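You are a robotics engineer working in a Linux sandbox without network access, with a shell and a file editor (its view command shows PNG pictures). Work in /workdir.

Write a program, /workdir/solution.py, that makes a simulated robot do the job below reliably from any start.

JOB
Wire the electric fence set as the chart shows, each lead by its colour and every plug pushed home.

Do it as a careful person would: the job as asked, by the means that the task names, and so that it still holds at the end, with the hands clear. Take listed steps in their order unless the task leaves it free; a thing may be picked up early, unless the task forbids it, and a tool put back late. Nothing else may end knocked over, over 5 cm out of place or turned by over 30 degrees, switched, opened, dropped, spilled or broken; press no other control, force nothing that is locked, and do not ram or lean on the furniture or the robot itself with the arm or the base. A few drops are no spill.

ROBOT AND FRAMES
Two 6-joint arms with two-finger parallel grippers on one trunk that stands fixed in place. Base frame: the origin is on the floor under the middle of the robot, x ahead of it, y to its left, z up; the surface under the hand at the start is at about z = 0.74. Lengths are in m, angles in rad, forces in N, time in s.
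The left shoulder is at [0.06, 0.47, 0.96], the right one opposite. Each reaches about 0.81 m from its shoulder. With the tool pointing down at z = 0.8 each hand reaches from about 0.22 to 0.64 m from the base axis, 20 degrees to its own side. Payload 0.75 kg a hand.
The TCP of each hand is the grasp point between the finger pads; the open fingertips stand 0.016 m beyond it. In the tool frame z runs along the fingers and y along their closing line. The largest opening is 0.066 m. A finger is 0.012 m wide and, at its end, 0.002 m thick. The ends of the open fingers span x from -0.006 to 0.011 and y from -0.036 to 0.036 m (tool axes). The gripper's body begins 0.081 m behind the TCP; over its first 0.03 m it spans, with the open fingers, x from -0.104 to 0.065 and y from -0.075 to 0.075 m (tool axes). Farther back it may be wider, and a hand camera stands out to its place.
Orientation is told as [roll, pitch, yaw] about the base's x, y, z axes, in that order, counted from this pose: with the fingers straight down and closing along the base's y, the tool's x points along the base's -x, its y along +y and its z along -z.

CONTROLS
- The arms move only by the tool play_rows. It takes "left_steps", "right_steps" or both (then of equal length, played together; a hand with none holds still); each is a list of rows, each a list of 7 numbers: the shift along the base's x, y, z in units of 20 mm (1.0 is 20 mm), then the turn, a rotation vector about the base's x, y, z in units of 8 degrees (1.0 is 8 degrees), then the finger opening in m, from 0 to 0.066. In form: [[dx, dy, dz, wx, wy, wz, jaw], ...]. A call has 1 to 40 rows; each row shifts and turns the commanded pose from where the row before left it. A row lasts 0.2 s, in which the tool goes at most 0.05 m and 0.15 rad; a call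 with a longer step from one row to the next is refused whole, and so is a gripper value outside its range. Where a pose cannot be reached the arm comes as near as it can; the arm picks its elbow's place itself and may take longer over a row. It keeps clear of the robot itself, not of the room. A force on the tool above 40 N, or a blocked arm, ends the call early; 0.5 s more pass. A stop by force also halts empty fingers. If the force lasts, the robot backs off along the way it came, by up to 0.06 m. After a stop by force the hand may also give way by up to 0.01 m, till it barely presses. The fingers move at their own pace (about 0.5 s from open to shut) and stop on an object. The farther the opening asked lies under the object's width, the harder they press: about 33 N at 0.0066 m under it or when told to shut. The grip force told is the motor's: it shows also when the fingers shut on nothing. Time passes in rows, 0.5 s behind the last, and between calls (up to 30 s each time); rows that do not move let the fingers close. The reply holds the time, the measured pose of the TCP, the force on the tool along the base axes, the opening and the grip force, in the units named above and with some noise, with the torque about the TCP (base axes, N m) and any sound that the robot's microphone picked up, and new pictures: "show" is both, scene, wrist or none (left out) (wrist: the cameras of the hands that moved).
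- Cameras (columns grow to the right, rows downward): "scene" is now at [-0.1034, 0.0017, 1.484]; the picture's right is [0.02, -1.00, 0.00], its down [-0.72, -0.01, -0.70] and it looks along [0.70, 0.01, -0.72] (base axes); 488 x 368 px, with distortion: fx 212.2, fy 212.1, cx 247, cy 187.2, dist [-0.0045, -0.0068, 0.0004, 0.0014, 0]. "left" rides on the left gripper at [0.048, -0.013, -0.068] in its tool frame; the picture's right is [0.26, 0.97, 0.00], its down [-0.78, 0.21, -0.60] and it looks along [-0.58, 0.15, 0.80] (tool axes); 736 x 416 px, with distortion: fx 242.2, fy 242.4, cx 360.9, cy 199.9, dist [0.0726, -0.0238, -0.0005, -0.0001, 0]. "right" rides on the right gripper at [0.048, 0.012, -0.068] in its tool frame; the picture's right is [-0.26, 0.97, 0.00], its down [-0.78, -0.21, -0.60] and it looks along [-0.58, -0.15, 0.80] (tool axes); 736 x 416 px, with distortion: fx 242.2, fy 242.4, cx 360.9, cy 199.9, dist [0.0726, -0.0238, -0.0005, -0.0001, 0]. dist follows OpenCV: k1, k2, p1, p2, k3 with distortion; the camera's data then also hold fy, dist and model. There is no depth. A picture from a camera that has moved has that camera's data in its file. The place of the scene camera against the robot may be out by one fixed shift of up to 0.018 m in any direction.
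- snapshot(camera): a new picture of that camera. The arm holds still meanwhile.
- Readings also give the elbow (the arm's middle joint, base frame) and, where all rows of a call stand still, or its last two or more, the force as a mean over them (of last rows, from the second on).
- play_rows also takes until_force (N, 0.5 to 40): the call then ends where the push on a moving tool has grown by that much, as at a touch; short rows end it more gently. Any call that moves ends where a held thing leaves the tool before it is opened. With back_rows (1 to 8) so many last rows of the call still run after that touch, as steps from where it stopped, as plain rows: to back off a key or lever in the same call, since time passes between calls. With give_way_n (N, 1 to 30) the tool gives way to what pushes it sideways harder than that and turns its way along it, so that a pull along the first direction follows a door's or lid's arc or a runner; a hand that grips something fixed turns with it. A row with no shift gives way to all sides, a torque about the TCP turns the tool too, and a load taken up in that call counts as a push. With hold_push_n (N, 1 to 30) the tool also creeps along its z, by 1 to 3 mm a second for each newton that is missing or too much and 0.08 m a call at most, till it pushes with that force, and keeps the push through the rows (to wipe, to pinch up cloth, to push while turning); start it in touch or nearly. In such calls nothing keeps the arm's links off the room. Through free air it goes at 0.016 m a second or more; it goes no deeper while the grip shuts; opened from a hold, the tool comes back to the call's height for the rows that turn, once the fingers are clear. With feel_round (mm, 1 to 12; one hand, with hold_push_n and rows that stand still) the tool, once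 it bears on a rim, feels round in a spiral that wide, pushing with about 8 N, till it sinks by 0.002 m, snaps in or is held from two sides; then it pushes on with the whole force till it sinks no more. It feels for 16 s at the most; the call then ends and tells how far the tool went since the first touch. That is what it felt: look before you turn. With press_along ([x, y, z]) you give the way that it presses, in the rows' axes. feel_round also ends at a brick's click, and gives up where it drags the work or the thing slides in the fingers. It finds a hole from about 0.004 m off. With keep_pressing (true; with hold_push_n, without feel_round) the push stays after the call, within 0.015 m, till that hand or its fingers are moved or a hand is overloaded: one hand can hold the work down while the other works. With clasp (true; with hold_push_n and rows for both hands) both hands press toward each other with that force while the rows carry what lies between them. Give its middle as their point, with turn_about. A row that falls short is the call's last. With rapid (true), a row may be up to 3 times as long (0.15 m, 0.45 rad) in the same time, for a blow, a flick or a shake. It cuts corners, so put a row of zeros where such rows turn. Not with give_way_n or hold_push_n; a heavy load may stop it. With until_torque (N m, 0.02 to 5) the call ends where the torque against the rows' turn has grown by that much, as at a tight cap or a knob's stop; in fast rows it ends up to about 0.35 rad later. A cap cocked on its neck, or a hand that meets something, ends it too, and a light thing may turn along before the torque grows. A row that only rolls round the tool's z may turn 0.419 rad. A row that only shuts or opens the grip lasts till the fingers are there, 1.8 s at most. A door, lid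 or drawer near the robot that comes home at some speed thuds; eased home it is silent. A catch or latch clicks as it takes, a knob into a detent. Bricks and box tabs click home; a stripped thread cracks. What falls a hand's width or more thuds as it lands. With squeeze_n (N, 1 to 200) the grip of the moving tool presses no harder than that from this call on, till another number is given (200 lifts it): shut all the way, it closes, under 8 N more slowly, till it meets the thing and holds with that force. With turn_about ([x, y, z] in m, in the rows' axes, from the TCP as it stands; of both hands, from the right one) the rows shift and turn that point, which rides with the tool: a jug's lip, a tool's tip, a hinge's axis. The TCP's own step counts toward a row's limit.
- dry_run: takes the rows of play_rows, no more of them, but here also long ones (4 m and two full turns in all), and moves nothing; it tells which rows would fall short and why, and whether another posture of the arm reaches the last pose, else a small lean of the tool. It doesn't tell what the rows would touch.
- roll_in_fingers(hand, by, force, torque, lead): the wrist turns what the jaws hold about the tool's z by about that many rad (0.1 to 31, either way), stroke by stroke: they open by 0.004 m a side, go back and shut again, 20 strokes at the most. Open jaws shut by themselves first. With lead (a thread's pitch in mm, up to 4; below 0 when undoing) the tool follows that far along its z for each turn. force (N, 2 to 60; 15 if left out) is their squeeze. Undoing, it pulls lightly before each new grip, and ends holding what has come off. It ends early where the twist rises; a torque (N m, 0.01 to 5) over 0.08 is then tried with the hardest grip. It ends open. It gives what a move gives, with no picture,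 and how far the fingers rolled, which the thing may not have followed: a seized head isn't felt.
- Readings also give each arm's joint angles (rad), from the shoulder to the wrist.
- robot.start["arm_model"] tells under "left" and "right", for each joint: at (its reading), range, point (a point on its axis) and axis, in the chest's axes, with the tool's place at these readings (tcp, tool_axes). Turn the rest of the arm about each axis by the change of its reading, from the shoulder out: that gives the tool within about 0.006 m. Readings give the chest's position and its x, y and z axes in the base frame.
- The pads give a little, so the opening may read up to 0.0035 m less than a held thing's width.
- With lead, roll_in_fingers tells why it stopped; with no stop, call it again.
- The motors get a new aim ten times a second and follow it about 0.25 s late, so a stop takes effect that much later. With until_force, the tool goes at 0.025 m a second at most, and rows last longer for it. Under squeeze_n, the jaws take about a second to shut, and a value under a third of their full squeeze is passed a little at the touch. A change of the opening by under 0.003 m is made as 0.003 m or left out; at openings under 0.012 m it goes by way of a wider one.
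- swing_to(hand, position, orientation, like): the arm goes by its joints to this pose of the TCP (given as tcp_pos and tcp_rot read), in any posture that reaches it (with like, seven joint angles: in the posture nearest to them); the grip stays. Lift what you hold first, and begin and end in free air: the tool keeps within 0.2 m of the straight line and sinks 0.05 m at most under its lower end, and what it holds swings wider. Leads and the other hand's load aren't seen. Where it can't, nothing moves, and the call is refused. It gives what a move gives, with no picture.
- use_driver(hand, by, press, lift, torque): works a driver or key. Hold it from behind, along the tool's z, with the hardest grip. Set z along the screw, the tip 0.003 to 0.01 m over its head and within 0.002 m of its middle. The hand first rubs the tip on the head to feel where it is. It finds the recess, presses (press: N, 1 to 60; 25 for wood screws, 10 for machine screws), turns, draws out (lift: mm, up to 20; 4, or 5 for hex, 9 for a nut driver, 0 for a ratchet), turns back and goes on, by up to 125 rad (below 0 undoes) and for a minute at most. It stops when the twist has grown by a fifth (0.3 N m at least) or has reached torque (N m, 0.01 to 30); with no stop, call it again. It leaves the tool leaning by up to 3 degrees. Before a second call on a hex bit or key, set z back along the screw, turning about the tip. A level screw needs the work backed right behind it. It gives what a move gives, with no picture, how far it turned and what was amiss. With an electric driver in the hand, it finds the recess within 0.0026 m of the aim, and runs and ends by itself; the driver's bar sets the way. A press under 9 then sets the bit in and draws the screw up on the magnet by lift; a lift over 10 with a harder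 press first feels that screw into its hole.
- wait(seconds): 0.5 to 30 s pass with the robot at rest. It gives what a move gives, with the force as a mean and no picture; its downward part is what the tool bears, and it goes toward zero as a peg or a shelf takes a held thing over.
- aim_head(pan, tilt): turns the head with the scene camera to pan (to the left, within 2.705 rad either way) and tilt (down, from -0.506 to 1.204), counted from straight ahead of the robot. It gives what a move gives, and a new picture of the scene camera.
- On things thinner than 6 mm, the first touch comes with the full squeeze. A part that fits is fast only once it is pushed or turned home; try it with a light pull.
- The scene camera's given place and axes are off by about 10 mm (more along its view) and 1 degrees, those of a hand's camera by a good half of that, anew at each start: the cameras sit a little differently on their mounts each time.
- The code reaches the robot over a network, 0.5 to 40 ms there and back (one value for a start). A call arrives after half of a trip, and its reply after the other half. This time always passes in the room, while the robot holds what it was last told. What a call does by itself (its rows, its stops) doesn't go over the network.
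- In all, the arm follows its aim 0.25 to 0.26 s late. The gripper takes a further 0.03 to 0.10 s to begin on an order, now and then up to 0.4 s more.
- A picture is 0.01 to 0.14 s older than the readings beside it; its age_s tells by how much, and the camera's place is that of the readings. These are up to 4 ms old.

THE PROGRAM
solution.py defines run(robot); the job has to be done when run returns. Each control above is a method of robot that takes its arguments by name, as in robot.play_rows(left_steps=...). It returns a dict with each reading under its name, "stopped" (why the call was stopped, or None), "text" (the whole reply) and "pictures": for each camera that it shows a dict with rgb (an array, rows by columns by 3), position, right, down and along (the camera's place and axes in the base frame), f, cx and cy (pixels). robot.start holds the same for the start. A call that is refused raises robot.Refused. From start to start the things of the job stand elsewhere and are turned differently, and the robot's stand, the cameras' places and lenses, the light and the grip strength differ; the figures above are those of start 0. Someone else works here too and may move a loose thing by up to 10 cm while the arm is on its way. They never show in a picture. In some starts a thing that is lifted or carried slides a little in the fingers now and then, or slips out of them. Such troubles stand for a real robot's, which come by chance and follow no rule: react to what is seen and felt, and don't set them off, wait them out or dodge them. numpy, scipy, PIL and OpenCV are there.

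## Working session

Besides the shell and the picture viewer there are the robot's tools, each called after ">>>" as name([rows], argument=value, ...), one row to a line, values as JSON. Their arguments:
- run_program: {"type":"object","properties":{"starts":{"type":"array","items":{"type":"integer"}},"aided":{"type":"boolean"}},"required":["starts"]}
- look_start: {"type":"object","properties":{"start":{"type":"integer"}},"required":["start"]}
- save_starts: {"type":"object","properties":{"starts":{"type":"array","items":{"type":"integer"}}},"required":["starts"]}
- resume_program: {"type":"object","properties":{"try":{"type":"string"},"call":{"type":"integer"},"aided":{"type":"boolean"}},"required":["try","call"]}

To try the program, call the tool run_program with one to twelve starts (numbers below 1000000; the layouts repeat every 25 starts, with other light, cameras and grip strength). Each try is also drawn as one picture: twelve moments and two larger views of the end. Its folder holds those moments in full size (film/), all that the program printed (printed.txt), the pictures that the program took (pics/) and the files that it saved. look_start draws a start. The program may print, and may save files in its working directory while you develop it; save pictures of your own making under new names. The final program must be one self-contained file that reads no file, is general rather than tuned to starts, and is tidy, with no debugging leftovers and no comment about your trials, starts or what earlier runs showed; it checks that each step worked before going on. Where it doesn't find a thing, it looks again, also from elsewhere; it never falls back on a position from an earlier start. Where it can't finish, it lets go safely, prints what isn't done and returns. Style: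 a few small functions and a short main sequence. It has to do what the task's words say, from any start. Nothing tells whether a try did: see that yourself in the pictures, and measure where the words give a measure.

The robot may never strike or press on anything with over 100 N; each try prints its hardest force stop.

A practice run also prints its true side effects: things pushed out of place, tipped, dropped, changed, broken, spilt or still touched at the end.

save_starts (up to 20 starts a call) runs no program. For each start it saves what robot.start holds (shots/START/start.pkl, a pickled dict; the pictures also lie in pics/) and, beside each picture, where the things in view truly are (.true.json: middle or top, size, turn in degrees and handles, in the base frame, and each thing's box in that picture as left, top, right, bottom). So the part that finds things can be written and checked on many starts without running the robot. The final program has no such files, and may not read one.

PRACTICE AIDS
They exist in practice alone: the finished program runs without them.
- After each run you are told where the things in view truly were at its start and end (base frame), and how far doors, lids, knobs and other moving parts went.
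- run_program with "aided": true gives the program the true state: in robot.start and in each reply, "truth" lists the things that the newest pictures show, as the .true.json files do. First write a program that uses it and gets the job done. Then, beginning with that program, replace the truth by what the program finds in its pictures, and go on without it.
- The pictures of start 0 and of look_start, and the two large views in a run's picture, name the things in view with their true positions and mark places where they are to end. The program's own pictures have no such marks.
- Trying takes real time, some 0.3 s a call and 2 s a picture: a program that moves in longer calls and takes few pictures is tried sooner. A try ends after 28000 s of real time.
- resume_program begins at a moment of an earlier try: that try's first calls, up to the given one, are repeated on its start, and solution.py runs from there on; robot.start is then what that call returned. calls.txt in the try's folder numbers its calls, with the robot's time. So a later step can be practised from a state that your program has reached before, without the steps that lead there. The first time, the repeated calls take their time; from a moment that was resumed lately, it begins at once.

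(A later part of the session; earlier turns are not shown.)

>>> run_program(starts=[262,263,264,265,266,267,268,269,270,271,272,273])

```text
start 262: the program ran to its end; ended at 1203 s after 775 calls; force stops 0; side effects: none; picture: runs/033_start262/film.png
truly, at the start (base frame, m): yellow lead middle [0.333, 0.146, 0.743]; yellow plug middle [0.437, 0.137, 0.746], turned -126.0 degrees; yellow plug middle [0.382, 0.061, 0.746], turned -126.0 degrees; black lead middle [0.269, 0.279, 0.743]; black plug middle [0.371, 0.287, 0.746], turned -113.0 degrees; black plug middle [0.334, 0.201, 0.746], turned -113.0 degrees; red lead middle [0.307, -0.29, 0.743]; red plug middle [0.389, -0.227, 0.746], turned -79.0 degrees; red plug middle [0.407, -0.319, 0.746], turned -79.0 degrees; blue lead middle [0.29, -0.092, 0.743]; blue plug middle [0.363, -0.018, 0.746], turned -72.0 degrees; blue plug middle [0.392, -0.107, 0.746], turned -71.0 degrees; green lead middle [0.277, -0.162, 0.742]; green plug middle [0.448, 0.003, 0.746], turned -97.0 degrees; green plug middle [0.402, -0.364, 0.746], turned -97.0 degrees
truly, at the end (base frame, m): yellow lead middle [0.419, 0.284, 0.772]; yellow plug middle [0.486, 0.2, 0.792], turned -91.0 degrees; yellow plug middle [0.485, 0.33, 0.793], turned -90.0 degrees; black lead middle [0.449, 0.041, 0.796]; black plug middle [0.485, 0.021, 0.792], turned -92.0 degrees; black plug middle [0.485, 0.129, 0.792], turned -87.0 degrees; red lead middle [0.406, -0.143, 0.773]; red plug middle [0.488, -0.205, 0.792], turned -91.0 degrees; red plug middle [0.488, -0.1, 0.792], turned -90.0 degrees; blue lead middle [0.448, -0.348, 0.768]; blue plug middle [0.488, -0.37, 0.792], turned -90.0 degrees; blue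 plug middle [0.488, -0.265, 0.792], turned -89.0 degrees; green lead middle [0.349, -0.229, 0.757]; green plug middle [0.488, -0.04, 0.792], turned -90.0 degrees; green plug middle [0.488, -0.43, 0.792], turned -90.0 degrees
green lead: something is in the way of the fingers

start 263: the program ran to its end; ended at 1063 s after 692 calls; force stops 0; side effects: none; picture: runs/033_start263/film.png
truly, at the start (base frame, m): yellow lead middle [0.314, 0.092, 0.742]; yellow plug middle [0.414, 0.108, 0.746], turned -109.0 degrees; yellow plug middle [0.384, 0.019, 0.746], turned -109.0 degrees; black lead middle [0.4, 0.289, 0.743]; black plug middle [0.487, 0.342, 0.746], turned -86.0 degrees; black plug middle [0.493, 0.248, 0.746], turned -86.0 degrees; red lead middle [0.355, -0.125, 0.744]; red plug middle [0.444, -0.071, 0.746], turned -86.0 degrees; red plug middle [0.451, -0.165, 0.746], turned -86.0 degrees; blue lead middle [0.381, -0.055, 0.743]; blue plug middle [0.477, -0.016, 0.746], turned -95.0 degrees; blue plug middle [0.47, -0.11, 0.746], turned -95.0 degrees; green lead middle [0.378, -0.143, 0.744]; green plug middle [0.464, 0.031, 0.746], turned -84.0 degrees; green plug middle [0.5, -0.338, 0.746], turned -84.0 degrees
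truly, at the end (base frame, m): yellow lead middle [0.475, 0.336, 0.771]; yellow plug middle [0.535, 0.25, 0.793], turned -91.0 degrees; yellow plug middle [0.536, 0.38, 0.792], turned -90.0 degrees; black lead middle [0.477, 0.098, 0.768]; black plug middle [0.535, 0.07, 0.792], turned -90.0 degrees; black plug middle [0.535, 0.18, 0.792], turned -88.0 degrees; red lead middle [0.452, -0.104, 0.767]; red plug middle [0.538, -0.05, 0.792], turned -90.0 degrees; red plug middle [0.538, -0.155, 0.792], turned -90.0 degrees; blue lead middle [0.459, -0.272, 0.774]; blue plug middle [0.537, -0.32, 0.792], turned -91.0 degrees; blue plug middle [0.537, -0.215, 0.792], turned -89.0 degrees; green lead middle [0.43, -0.17, 0.757]; green plug middle [0.538, 0.01, 0.792], turned -90.0 degrees; green plug middle [0.538, -0.38, 0.792], turned -90.0 degrees; tall standard middle [0.525, -0.821, 0.826], turned -90.0 degrees

start 264: the program ran to its end; ended at 1385 s after 897 calls; force stops 0; side effects: none; picture: runs/033_start264/film.png
truly, at the start (base frame, m): yellow lead middle [0.376, 0.126, 0.743]; yellow plug middle [0.477, 0.141, 0.746], turned -108.0 degrees; yellow plug middle [0.447, 0.052, 0.746], turned -108.0 degrees; black lead middle [0.382, 0.339, 0.743]; black plug middle [0.481, 0.363, 0.746], turned -104.0 degrees; black plug middle [0.458, 0.271, 0.746], turned -104.0 degrees; red lead middle [0.283, -0.128, 0.744]; red plug middle [0.378, -0.147, 0.747], turned -128.0 degrees; red plug middle [0.347, -0.206, 0.746], turned -117.0 degrees; blue lead middle [0.353, -0.125, 0.743]; blue plug middle [0.409, -0.038, 0.746], turned -61.0 degrees; blue plug middle [0.457, -0.121, 0.746], turned -59.0 degrees; green lead middle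 [0.285, -0.092, 0.743]; green plug middle [0.428, 0.1, 0.747], turned -88.0 degrees; green plug middle [0.428, -0.269, 0.746], turned -87.0 degrees
truly, at the end (base frame, m): yellow lead middle [0.474, 0.287, 0.771]; yellow plug middle [0.535, 0.2, 0.792], turned -91.0 degrees; yellow plug middle [0.536, 0.33, 0.792], turned -90.0 degrees; black lead middle [0.505, 0.041, 0.769]; black plug middle [0.535, 0.02, 0.792], turned -89.0 degrees; black plug middle [0.535, 0.129, 0.792], turned -88.0 degrees; red lead middle [0.461, -0.147, 0.764]; red plug middle [0.538, -0.1, 0.792], turned -90.0 degrees; red plug middle [0.538, -0.205, 0.792], turned -90.0 degrees; blue lead middle [0.466, -0.314, 0.773]; blue plug middle [0.538, -0.37, 0.792], turned -90.0 degrees; blue plug middle [0.537, -0.265, 0.792], turned -90.0 degrees; green lead middle [0.425, -0.196, 0.759]; green plug middle [0.538, -0.04, 0.792], turned -91.0 degrees; green plug middle [0.537, -0.43, 0.792], turned -90.0 degrees
blue lead: something is in the way of the fingers
blue lead: something is in the way of the fingers
blue lead: no free stretch of the cord is in reach
blue lead: something is in the way of the fingers
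blue lead: the plug is not where it was

start 265: the program ran to its end; ended at 1274 s after 818 calls; force stops 0; side effects: none; picture: runs/033_start265/film.png
truly, at the start (base frame, m): yellow lead middle [0.299, 0.282, 0.743]; yellow plug middle [0.4, 0.279, 0.746], turned -119.0 degrees; yellow plug middle [0.354, 0.197, 0.746], turned -119.0 degrees; black lead middle [0.338, 0.492, 0.743]; black plug middle [0.44, 0.488, 0.746], turned -120.0 degrees; black plug middle [0.393, 0.406, 0.746], turned -120.0 degrees; red lead middle [0.325, -0.105, 0.743]; red plug middle [0.419, -0.062, 0.746], turned -93.0 degrees; red plug middle [0.415, -0.156, 0.746], turned -93.0 degrees; blue lead middle [0.324, 0.104, 0.743]; blue plug middle [0.428, 0.109, 0.746], turned -114.0 degrees; blue plug middle [0.39, 0.023, 0.746], turned -114.0 degrees; green lead middle [0.243, -0.022, 0.742]; green plug middle [0.408, 0.148, 0.746], turned -96.0 degrees; green plug middle [0.372, -0.22, 0.746], turned -96.0 degrees
truly, at the end (base frame, m): yellow lead middle [0.45, 0.442, 0.767]; yellow plug middle [0.485, 0.35, 0.792], turned -92.0 degrees; yellow plug middle [0.486, 0.48, 0.792], turned -90.0 degrees; black lead middle [0.43, 0.192, 0.782]; black plug middle [0.484, 0.17, 0.793], turned -90.0 degrees; black plug middle [0.485, 0.28, 0.792], turned -88.0 degrees; red lead middle [0.447, 0.029, 0.769]; red plug middle [0.488, -0.055, 0.792], turned -90.0 degrees; red plug middle [0.487, 0.05, 0.792], turned -91.0 degrees; blue lead middle [0.442, -0.198, 0.768]; blue plug middle [0.488, -0.22, 0.792], turned -90.0 degrees; blue plug middle [0.488, -0.115, 0.792], turned -89.0 degrees; green lead middle [0.346, -0.089, 0.756]; green plug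 middle [0.487, 0.11, 0.792], turned -90.0 degrees; green plug middle [0.488, -0.28, 0.792], turned -90.0 degrees; tall standard middle [0.475, -0.721, 0.826], turned -90.0 degrees

start 266: the program ran to its end; ended at 1363 s after 896 calls; force stops 0; side effects: none; picture: runs/033_start266/film.png
truly, at the start (base frame, m): yellow lead middle [0.282, 0.122, 0.744]; yellow plug middle [0.375, 0.161, 0.746], turned -95.0 degrees; yellow plug middle [0.368, 0.067, 0.746], turned -95.0 degrees; black lead middle [0.275, 0.225, 0.743]; black plug middle [0.353, 0.291, 0.746], turned -78.0 degrees; black plug middle [0.374, 0.199, 0.746], turned -78.0 degrees; red lead middle [0.295, -0.147, 0.743]; red plug middle [0.398, -0.13, 0.746], turned -108.0 degrees; red plug middle [0.369, -0.22, 0.746], turned -108.0 degrees; blue lead middle [0.301, -0.008, 0.743]; blue plug middle [0.402, 0.018, 0.746], turned -102.0 degrees; blue plug middle [0.382, -0.074, 0.746], turned -102.0 degrees; green lead middle [0.268, -0.073, 0.742]; green plug middle [0.416, 0.112, 0.746], turned -90.0 degrees; green plug middle [0.415, -0.258, 0.746], turned -90.0 degrees
truly, at the end (base frame, m): yellow lead middle [0.456, 0.391, 0.767]; yellow plug middle [0.486, 0.3, 0.792], turned -91.0 degrees; yellow plug middle [0.485, 0.43, 0.793], turned -91.0 degrees; black lead middle [0.4, 0.172, 0.769]; black plug middle [0.486, 0.23, 0.792], turned -91.0 degrees; black plug middle [0.486, 0.12, 0.792], turned -90.0 degrees; red lead middle [0.438, -0.023, 0.771]; red plug middle [0.486, -0.105, 0.792], turned -91.0 degrees; red plug middle [0.488, 0.0, 0.792], turned -90.0 degrees; blue lead middle [0.406, -0.232, 0.767]; blue plug middle [0.488, -0.27, 0.792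], turned -90.0 degrees; blue plug middle [0.487, -0.165, 0.792], turned -90.0 degrees; green lead middle [0.386, -0.105, 0.758]; green plug middle [0.487, 0.06, 0.792], turned -90.0 degrees; green plug middle [0.487, -0.33, 0.792], turned -90.0 degrees; tall standard middle [0.475, -0.771, 0.826], turned -90.0 degrees

start 267: the program ran to its end; ended at 1109 s after 733 calls; force stops 1, the hardest at 40 N; side effects: none; picture: runs/033_start267/film.png
truly, at the start (base frame, m): yellow lead middle [0.336, 0.14, 0.743]; yellow plug middle [0.438, 0.146, 0.746], turned -114.0 degrees; yellow plug middle [0.4, 0.06, 0.746], turned -114.0 degrees; black lead middle [0.289, 0.31, 0.743]; black plug middle [0.39, 0.299, 0.746], turned -124.0 degrees; black plug middle [0.338, 0.221, 0.746], turned -124.0 degrees; red lead middle [0.372, -0.283, 0.743]; red plug middle [0.444, -0.208, 0.746], turned -71.0 degrees; red plug middle [0.475, -0.297, 0.746], turned -71.0 degrees; blue lead middle [0.386, -0.109, 0.743]; blue plug middle [0.474, -0.055, 0.746], turned -85.0 degrees; blue plug middle [0.482, -0.148, 0.746], turned -85.0 degrees; green lead middle [0.296, -0.232, 0.742]; green plug middle [0.382, -0.011, 0.746], turned -73.0 degrees; green plug middle [0.492, -0.364, 0.746], turned -73.0 degrees
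truly, at the end (base frame, m): yellow lead middle [0.477, 0.289, 0.77]; yellow plug middle [0.536, 0.2, 0.792], turned -91.0 degrees; yellow plug middle [0.534, 0.33, 0.792], turned -90.0 degrees; black lead middle [0.503, 0.044, 0.767]; black plug middle [0.536, 0.02, 0.792], turned -89.0 degrees; black plug middle [0.535, 0.129, 0.792], turned -88.0 degrees; red lead middle [0.5, -0.124, 0.793]; red plug middle [0.538, -0.205, 0.792], turned -91.0 degrees; red plug middle [0.538, -0.1, 0.792], turned -90.0 degrees; blue lead middle [0.508, -0.351, 0.769]; blue plug middle [0.538, -0.37, 0.792], turned -91.0 degrees; blue plug middle [0.538, -0.265, 0.792], turned -89.0 degrees; green lead middle [0.397, -0.239, 0.757]; green plug middle [0.538, -0.04, 0.792], turned -90.0 degrees; green plug middle [0.538, -0.43, 0.792], turned -90.0 degrees

start 268: the program ran to its end; ended at 1455 s after 946 calls; force stops 0; side effects: none; picture: runs/033_start268/film.png
truly, at the start (base frame, m): yellow lead middle [0.256, 0.183, 0.743]; yellow plug middle [0.35, 0.214, 0.747], turned -101.0 degrees; yellow plug middle [0.338, 0.114, 0.746], turned -106.0 degrees; black lead middle [0.27, 0.257, 0.744]; black plug middle [0.325, 0.339, 0.746], turned -63.0 degrees; black plug middle [0.375, 0.259, 0.746], turned -64.0 degrees; red lead middle [0.266, -0.21, 0.743]; red plug middle [0.364, -0.178, 0.746], turned -99.0 degrees; red plug middle [0.35, -0.271, 0.746], turned -99.0 degrees; blue lead middle [0.293, -0.091, 0.743]; blue plug middle [0.377, -0.03, 0.746], turned -81.0 degrees; blue plug middle [0.392, -0.123, 0.746], turned -81.0 degrees; green lead middle [0.24, -0.161, 0.742]; green plug middle [0.397, 0.016, 0.746], turned -93.0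 degrees; green plug middle [0.377, -0.354, 0.746], turned -93.0 degrees
truly, at the end (base frame, m): yellow lead middle [0.372, 0.329, 0.771]; yellow plug middle [0.435, 0.251, 0.792], turned -92.0 degrees; yellow plug middle [0.434, 0.38, 0.793], turned -91.0 degrees; black lead middle [0.389, 0.096, 0.773]; black plug middle [0.436, 0.18, 0.792], turned 92.0 degrees; black plug middle [0.436, 0.07, 0.792], turned 90.0 degrees; red lead middle [0.386, -0.081, 0.765]; red plug middle [0.438, -0.155, 0.792], turned -90.0 degrees; red plug middle [0.438, -0.05, 0.792], turned -90.0 degrees; blue lead middle [0.392, -0.298, 0.771]; blue plug middle [0.438, -0.32, 0.792], turned -90.0 degrees; blue plug middle [0.438, -0.215, 0.792], turned -89.0 degrees; green lead middle [0.297, -0.19, 0.757]; green plug middle [0.438, 0.01, 0.792], turned -90.0 degrees; green plug middle [0.438, -0.38, 0.792], turned -90.0 degrees; tall standard middle [0.425, -0.821, 0.826], turned -90.0 degrees
black lead: the plug is not where it was
black lead: the plug is not where it was
blue lead: something is in the way of the fingers
blue lead: something is in the way of the fingers
blue lead: a pose is out of reach

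start 269: the program ran to its end; ended at 1660 s after 1050 calls; force stops 1, the hardest at 40 N; side effects: none; picture: runs/033_start269/film.png
truly, at the start (base frame, m): yellow lead middle [0.244, 0.126, 0.743]; yellow plug middle [0.341, 0.17, 0.746], turned -92.0 degrees; yellow plug middle [0.326, 0.077, 0.746], turned -87.0 degrees; black lead middle [0.33, 0.419, 0.743]; black plug middle [0.432, 0.415, 0.746], turned -120.0 degrees; black plug middle [0.385, 0.333, 0.746], turned -120.0 degrees; red lead middle [0.299, -0.042, 0.743]; red plug middle [0.387, 0.006, 0.746], turned -90.0 degrees; red plug middle [0.397, -0.088, 0.746], turned -92.0 degrees; blue lead middle [0.292, -0.003, 0.745]; blue plug middle [0.382, 0.039, 0.746], turned -92.0 degrees; blue plug middle [0.388, -0.04, 0.746], turned -87.0 degrees; green lead middle [0.294, -0.029, 0.744]; green plug middle [0.439, 0.147, 0.746], turned -91.0 degrees; green plug middle [0.432, -0.223, 0.746], turned -91.0 degrees
truly, at the end (base frame, m): yellow lead middle [0.458, 0.39, 0.767]; yellow plug middle [0.486, 0.3, 0.792], turned -92.0 degrees; yellow plug middle [0.486, 0.43, 0.792], turned -90.0 degrees; black lead middle [0.443, 0.145, 0.767]; black plug middle [0.486, 0.12, 0.792], turned -90.0 degrees; black plug middle [0.485, 0.229, 0.792], turned -88.0 degrees; red lead middle [0.4, -0.05, 0.767]; red plug middle [0.487, 0.0, 0.792], turned -90.0 degrees; red plug middle [0.488, -0.105, 0.792], turned -90.0 degrees; blue lead middle [0.419, -0.226, 0.776]; blue plug middle [0.486, -0.27, 0.792], turned -90.0 degrees; blue plug middle [0.488, -0.165, 0.792], turned -90.0 degrees; green lead middle [0.379, -0.175, 0.765]; green plug middle [0.488, 0.06, 0.792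], turned -90.0 degrees; green plug middle [0.488, -0.33, 0.792], turned -90.0 degrees; tall standard middle [0.475, -0.771, 0.826], turned -90.0 degrees
green lead: stopped in row 5 (right hand): the held thing left the tool; the commanded pose is now the measured one
green lead: something is in the way of the fingers
green lead: something is in the way of the fingers
green lead: something is in the way of the fingers
green lead: the fingers did not close on the plug
green lead: the plug lies out of reach
green lead: the plug lies out of reach
green lead: the plug lies out of reach
green lead: the fingers did not close on the plug

start 270: the program ran to its end; ended at 1367 s after 906 calls; force stops 0; side effects: none; picture: runs/033_start270/film.png
truly, at the start (base frame, m): yellow lead middle [0.347, 0.084, 0.743]; yellow plug middle [0.448, 0.085, 0.746], turned -117.0 degrees; yellow plug middle [0.406, 0.001, 0.746], turned -117.0 degrees; black lead middle [0.313, 0.212, 0.743]; black plug middle [0.386, 0.284, 0.746], turned -73.0 degrees; black plug middle [0.413, 0.194, 0.746], turned -73.0 degrees; red lead middle [0.323, -0.28, 0.743]; red plug middle [0.425, -0.259, 0.746], turned -106.0 degrees; red plug middle [0.399, -0.35, 0.746], turned -106.0 degrees; blue lead middle [0.393, -0.166, 0.743]; blue plug middle [0.466, -0.092, 0.746], turned -72.0 degrees; blue plug middle [0.495, -0.181, 0.746], turned -72.0 degrees; green lead middle [0.296, -0.227, 0.742]; green plug middle [0.456, -0.052, 0.746], turned -94.0 degrees; green plug middle [0.43, -0.422, 0.746], turned -94.0 degrees
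truly, at the end (base frame, m): yellow lead middle [0.478, 0.24, 0.77]; yellow plug middle [0.536, 0.15, 0.792], turned -91.0 degrees; yellow plug middle [0.536, 0.28, 0.792], turned -90.0 degrees; black lead middle [0.499, -0.009, 0.777]; black plug middle [0.536, -0.03, 0.792], turned -89.0 degrees; black plug middle [0.535, 0.079, 0.792], turned -88.0 degrees; red lead middle [0.469, -0.179, 0.771]; red plug middle [0.537, -0.255, 0.792], turned -91.0 degrees; red plug middle [0.537, -0.15, 0.792], turned -90.0 degrees; blue lead middle [0.467, -0.386, 0.771]; blue plug middle [0.538, -0.42, 0.792], turned -90.0 degrees; blue plug middle [0.538, -0.315, 0.792], turned -89.0 degrees; green lead middle [0.397, -0.288, 0.756]; green plug middle [0.538, -0.09, 0.792], turned -90.0 degrees; green plug middle [0.537, -0.48, 0.792], turned -90.0 degrees

start 271: the program ran to its end; ended at 1454 s after 895 calls; force stops 0; side effects: none; picture: runs/033_start271/film.png
truly, at the start (base frame, m): yellow lead middle [0.317, 0.189, 0.743]; yellow plug middle [0.424, 0.189, 0.746], turned -118.0 degrees; yellow plug middle [0.365, 0.1, 0.746], turned -120.0 degrees; black lead middle [0.343, 0.353, 0.743]; black plug middle [0.443, 0.372, 0.746], turned -107.0 degrees; black plug middle [0.415, 0.282, 0.746], turned -107.0 degrees; red lead middle [0.278, -0.179, 0.744]; red plug middle [0.377, -0.13, 0.746], turned -84.0 degrees; red plug middle [0.363, -0.212, 0.747], turned -79.0 degrees; blue lead middle [0.297, -0.059, 0.743]; blue plug middle [0.368, 0.017, 0.746], turned -70.0 degrees; blue plug middle [0.4, -0.071, 0.746], turned -70.0 degrees; green lead middle [0.257, -0.053, 0.743]; green plug middle [0.388, 0.147, 0.747], turned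 -81.0 degrees; green plug middle [0.427, -0.221, 0.746], turned -82.0 degrees
truly, at the end (base frame, m): yellow lead middle [0.418, 0.34, 0.788]; yellow plug middle [0.484, 0.251, 0.792], turned -93.0 degrees; yellow plug middle [0.484, 0.38, 0.793], turned -91.0 degrees; black lead middle [0.421, 0.102, 0.771]; black plug middle [0.484, 0.07, 0.793], turned -90.0 degrees; black plug middle [0.485, 0.18, 0.792], turned -88.0 degrees; red lead middle [0.418, -0.138, 0.781]; red plug middle [0.488, -0.05, 0.792], turned -89.0 degrees; red plug middle [0.487, -0.155, 0.792], turned -89.0 degrees; blue lead middle [0.424, -0.239, 0.78]; blue plug middle [0.488, -0.32, 0.792], turned -90.0 degrees; blue plug middle [0.488, -0.215, 0.792], turned -90.0 degrees; green lead middle [0.383, -0.151, 0.765]; green plug middle [0.488, 0.01, 0.792], turned -90.0 degrees; green plug middle [0.487, -0.38, 0.792], turned 90.0 degrees; tall standard middle [0.475, -0.821, 0.826], turned -90.0 degrees
blue lead: the plug is not where it was
green lead: the plug is not where it was
green lead: the plug is not where it was

start 272: the program ran to its end; ended at 1204 s after 778 calls; force stops 0; side effects: none; picture: runs/033_start272/film.png
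truly, at the start (base frame, m): yellow lead middle [0.392, 0.149, 0.743]; yellow plug middle [0.487, 0.185, 0.746], turned -96.0 degrees; yellow plug middle [0.476, 0.092, 0.746], turned -96.0 degrees; black lead middle [0.37, 0.312, 0.743]; black plug middle [0.465, 0.35, 0.746], turned -96.0 degrees; black plug middle [0.456, 0.257, 0.746], turned -96.0 degrees; red lead middle [0.384, -0.2, 0.743]; red plug middle [0.476, -0.152, 0.746], turned -89.0 degrees; red plug middle [0.477, -0.246, 0.746], turned -89.0 degrees; blue lead middle [0.376, -0.024, 0.743]; blue plug middle [0.48, -0.022, 0.746], turned -116.0 degrees; blue plug middle [0.438, -0.107, 0.746], turned -116.0 degrees; green lead middle [0.301, -0.068, 0.743]; green plug middle [0.382, 0.16, 0.747], turned -72.0 degrees; green plug middle [0.498, -0.188, 0.746], turned -68.0 degrees
truly, at the end (base frame, m): yellow lead middle [0.464, 0.332, 0.773]; yellow plug middle [0.535, 0.25, 0.792], turned -91.0 degrees; yellow plug middle [0.535, 0.38, 0.793], turned -89.0 degrees; black lead middle [0.494, 0.095, 0.768]; black plug middle [0.535, 0.07, 0.793], turned -90.0 degrees; black plug middle [0.535, 0.179, 0.792], turned -88.0 degrees; red lead middle [0.495, -0.073, 0.767]; red plug middle [0.538, -0.155, 0.792], turned -91.0 degrees; red plug middle [0.538, -0.05, 0.792], turned -90.0 degrees; blue lead middle [0.48, -0.296, 0.768]; blue plug middle [0.536, -0.32, 0.792], turned -90.0 degrees; blue plug middle [0.537, -0.215, 0.792], turned -89.0 degrees; green lead middle [0.396, -0.185, 0.756]; green plug middle [0.538, 0.01, 0.792], turned -89.0 degrees; green plug middle [0.537, -0.38, 0.792], turned -90.0 degrees; tall standard middle [0.525, -0.821, 0.826], turned -90.0 degrees

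start 273: the program ran to its end; ended at 1211 s after 794 calls; force stops 0; side effects: none; picture: runs/033_start273/film.png
truly, at the start (base frame, m): yellow lead middle [0.345, 0.109, 0.742]; yellow plug middle [0.446, 0.116, 0.746], turned -113.0 degrees; yellow plug middle [0.409, 0.03, 0.747], turned -113.0 degrees; black lead middle [0.365, 0.243, 0.743]; black plug middle [0.423, 0.327, 0.746], turned -62.0 degrees; black plug middle [0.467, 0.244, 0.746], turned -62.0 degrees; red lead middle [0.319, -0.14, 0.742]; red plug middle [0.406, -0.084, 0.746], turned -84.0 degrees; red plug middle [0.416, -0.178, 0.746], turned -84.0 degrees; blue lead middle [0.402, -0.143, 0.746]; blue plug middle [0.487, -0.081, 0.747], turned -82.0 degrees; blue plug middle [0.499, -0.174, 0.746], turned -82.0 degrees; green lead middle [0.397, -0.172, 0.743]; green plug middle [0.496, 0.028, 0.746], turned -92.0 degrees; green plug middle [0.484, -0.342, 0.746], turned -92.0 degrees
truly, at the end (base frame, m): yellow lead middle [0.477, 0.34, 0.77]; yellow plug middle [0.535, 0.25, 0.792], turned -92.0 degrees; yellow plug middle [0.535, 0.38, 0.792], turned -90.0 degrees; black lead middle [0.503, 0.095, 0.767]; black plug middle [0.536, 0.07, 0.792], turned -90.0 degrees; black plug middle [0.536, 0.18, 0.792], turned -88.0 degrees; red lead middle [0.452, -0.097, 0.765]; red plug middle [0.538, -0.05, 0.792], turned -90.0 degrees; red plug middle [0.538, -0.155, 0.792], turned -90.0 degrees; blue lead middle [0.46, -0.256, 0.776]; blue plug middle [0.538, -0.215, 0.792], turned -89.0 degrees; green lead middle [0.435, -0.21, 0.758]; tall standard middle [0.525, -0.821, 0.826], turned -90.0 degrees
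green lead: something is in the way of the fingers
green lead: something is in the way of the fingers
```

```bash
cd /workdir; cmp solution.py dev/final_032.py && echo same; cmp solution.py runs/033_start273/solution.py && echo same_as_run
grep -l "Not done" runs/03[23]_start*/printed.txt; grep -h "left the tool" runs/03[23]_start*/printed.txt
cat > dev/last5.py <<'E'
import sys,glob,cv2,numpy as np
for r in sys.argv[1:]:
    fs=sorted(glob.glob(f'runs/{r}/pics/*.png'), key=lambda f:int(f.split('/')[-1].split('_')[0]))[-5:]
    ims=[np.ascontiguousarray(cv2.imread(f)[::-1,::-1][150:]) for f in fs][::-1]
    for i in ims: cv2.putText(i,r,(5,15),0,0.5,(255,255,255),1)
    ims.append(np.zeros_like(ims[0]))
    cv2.imwrite(f'/tmp/l5_{r}.png',np.vstack([np.hstack(ims[0:2]),np.hstack(ims[2:4]),np.hstack(ims[4:6])]))
E
python3 dev/last5.py 033_start273 033_start268 033_start271
```

```text
same
same_as_run
yellow lead: stopped in row 5 (left hand): the held thing left the tool; the commanded pose is now the measured one
green lead: stopped in row 5 (right hand): the held thing left the tool; the commanded pose is now the measured one
```

View /tmp/l5_033_start273.png

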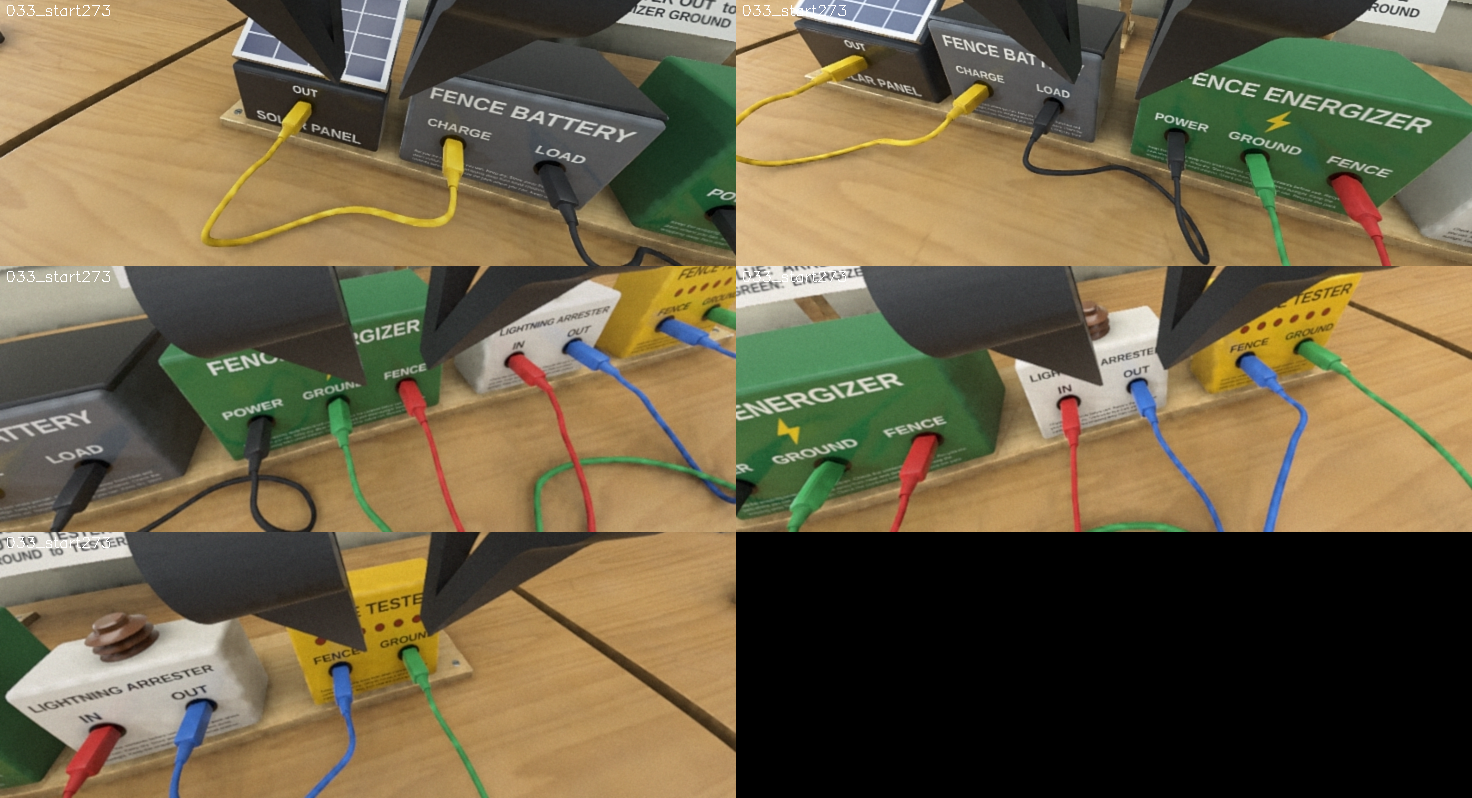

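View /tmp/l5_033_start268.png

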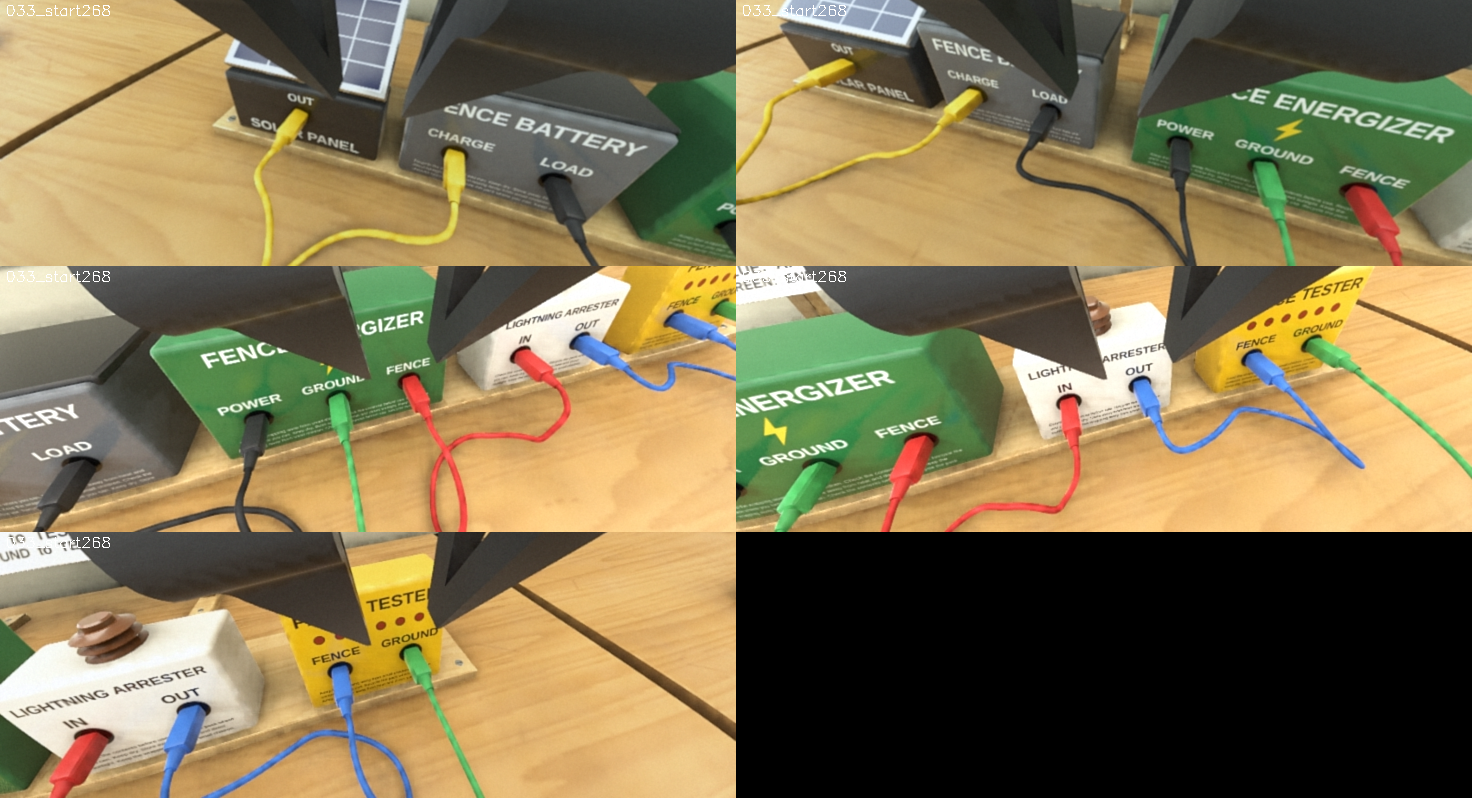

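View /tmp/l5_033_start271.png

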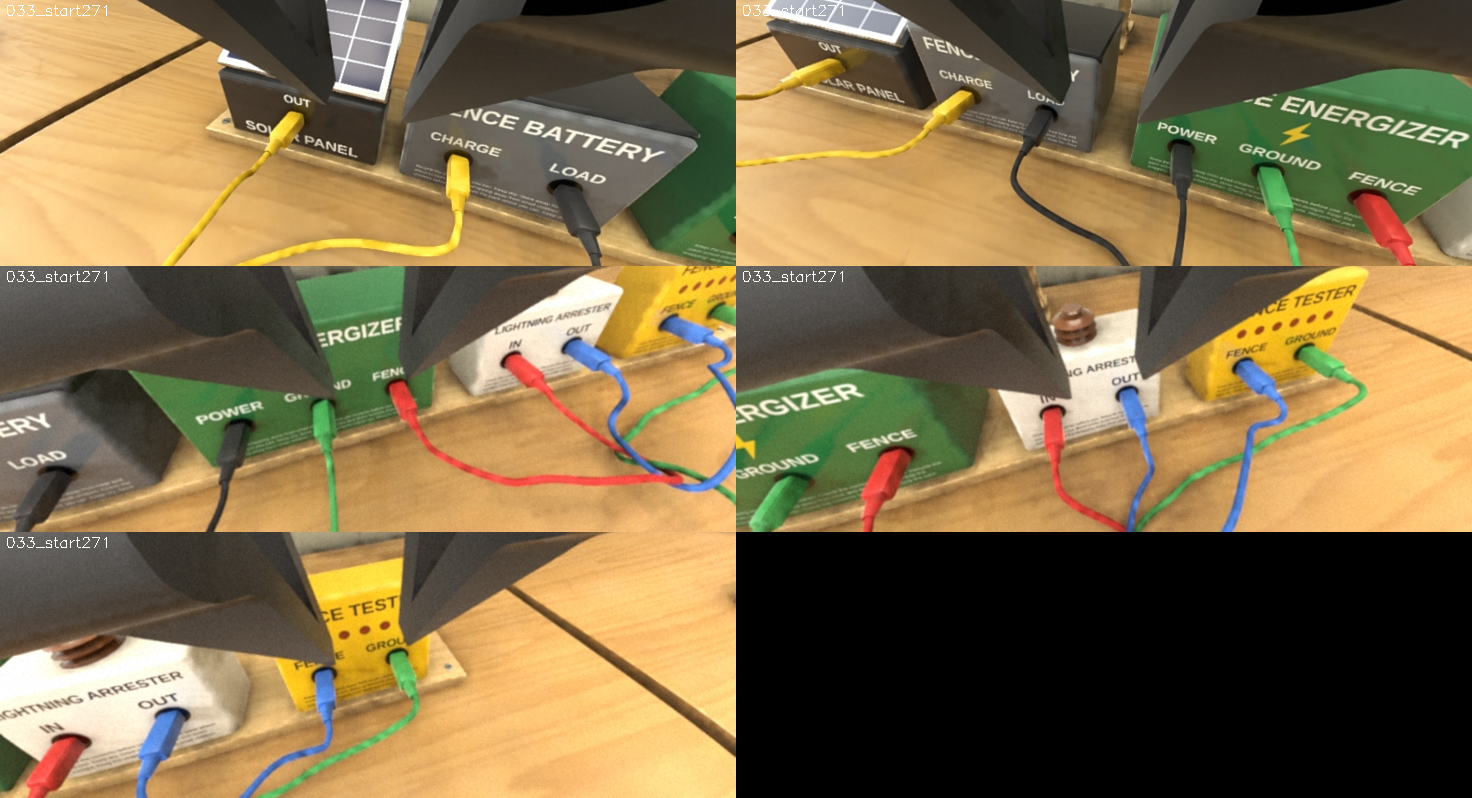

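```bash
cd /workdir; echo "tries with a retry: $(grep -l ' lead: ' runs/03[23]_start*/printed.txt | wc -l) of $(ls -d runs/03[23]_start* | wc -l)"; grep -l "left the tool" runs/03[23]_start*/printed.txt; grep -h ' lead: ' runs/03[23]_start*/printed.txt | sed 's/^[a-z]* lead: //; s/stopped in row [0-9]* ([a-z ]*): //' | cut -c1-50 | sort | uniq -c | sort -rn; grep -nE "^(import|from) |open\(|pickle|truth|imwrite" solution.py
```

```text
tries with a retry: 15 of 24
runs/032_start258/printed.txt
runs/033_start269/printed.txt
     21 something is in the way of the fingers
     12 the plug is not where it was
      4 a cord holds the hand back
      3 the plug lies out of reach
      3 the fingers did not close on the plug
      2 the plug would not go in
      2 the held thing left the tool; the commanded pose i
      1 the force on the tool passed its limit at 40 N (th
      1 no free stretch of the cord is in reach
      1 a pose is out of reach
2:import contextlib
3:import itertools
5:import cv2
6:import numpy as np
7:from scipy.optimize import minimize
8:from scipy.spatial.transform import Rotation
```

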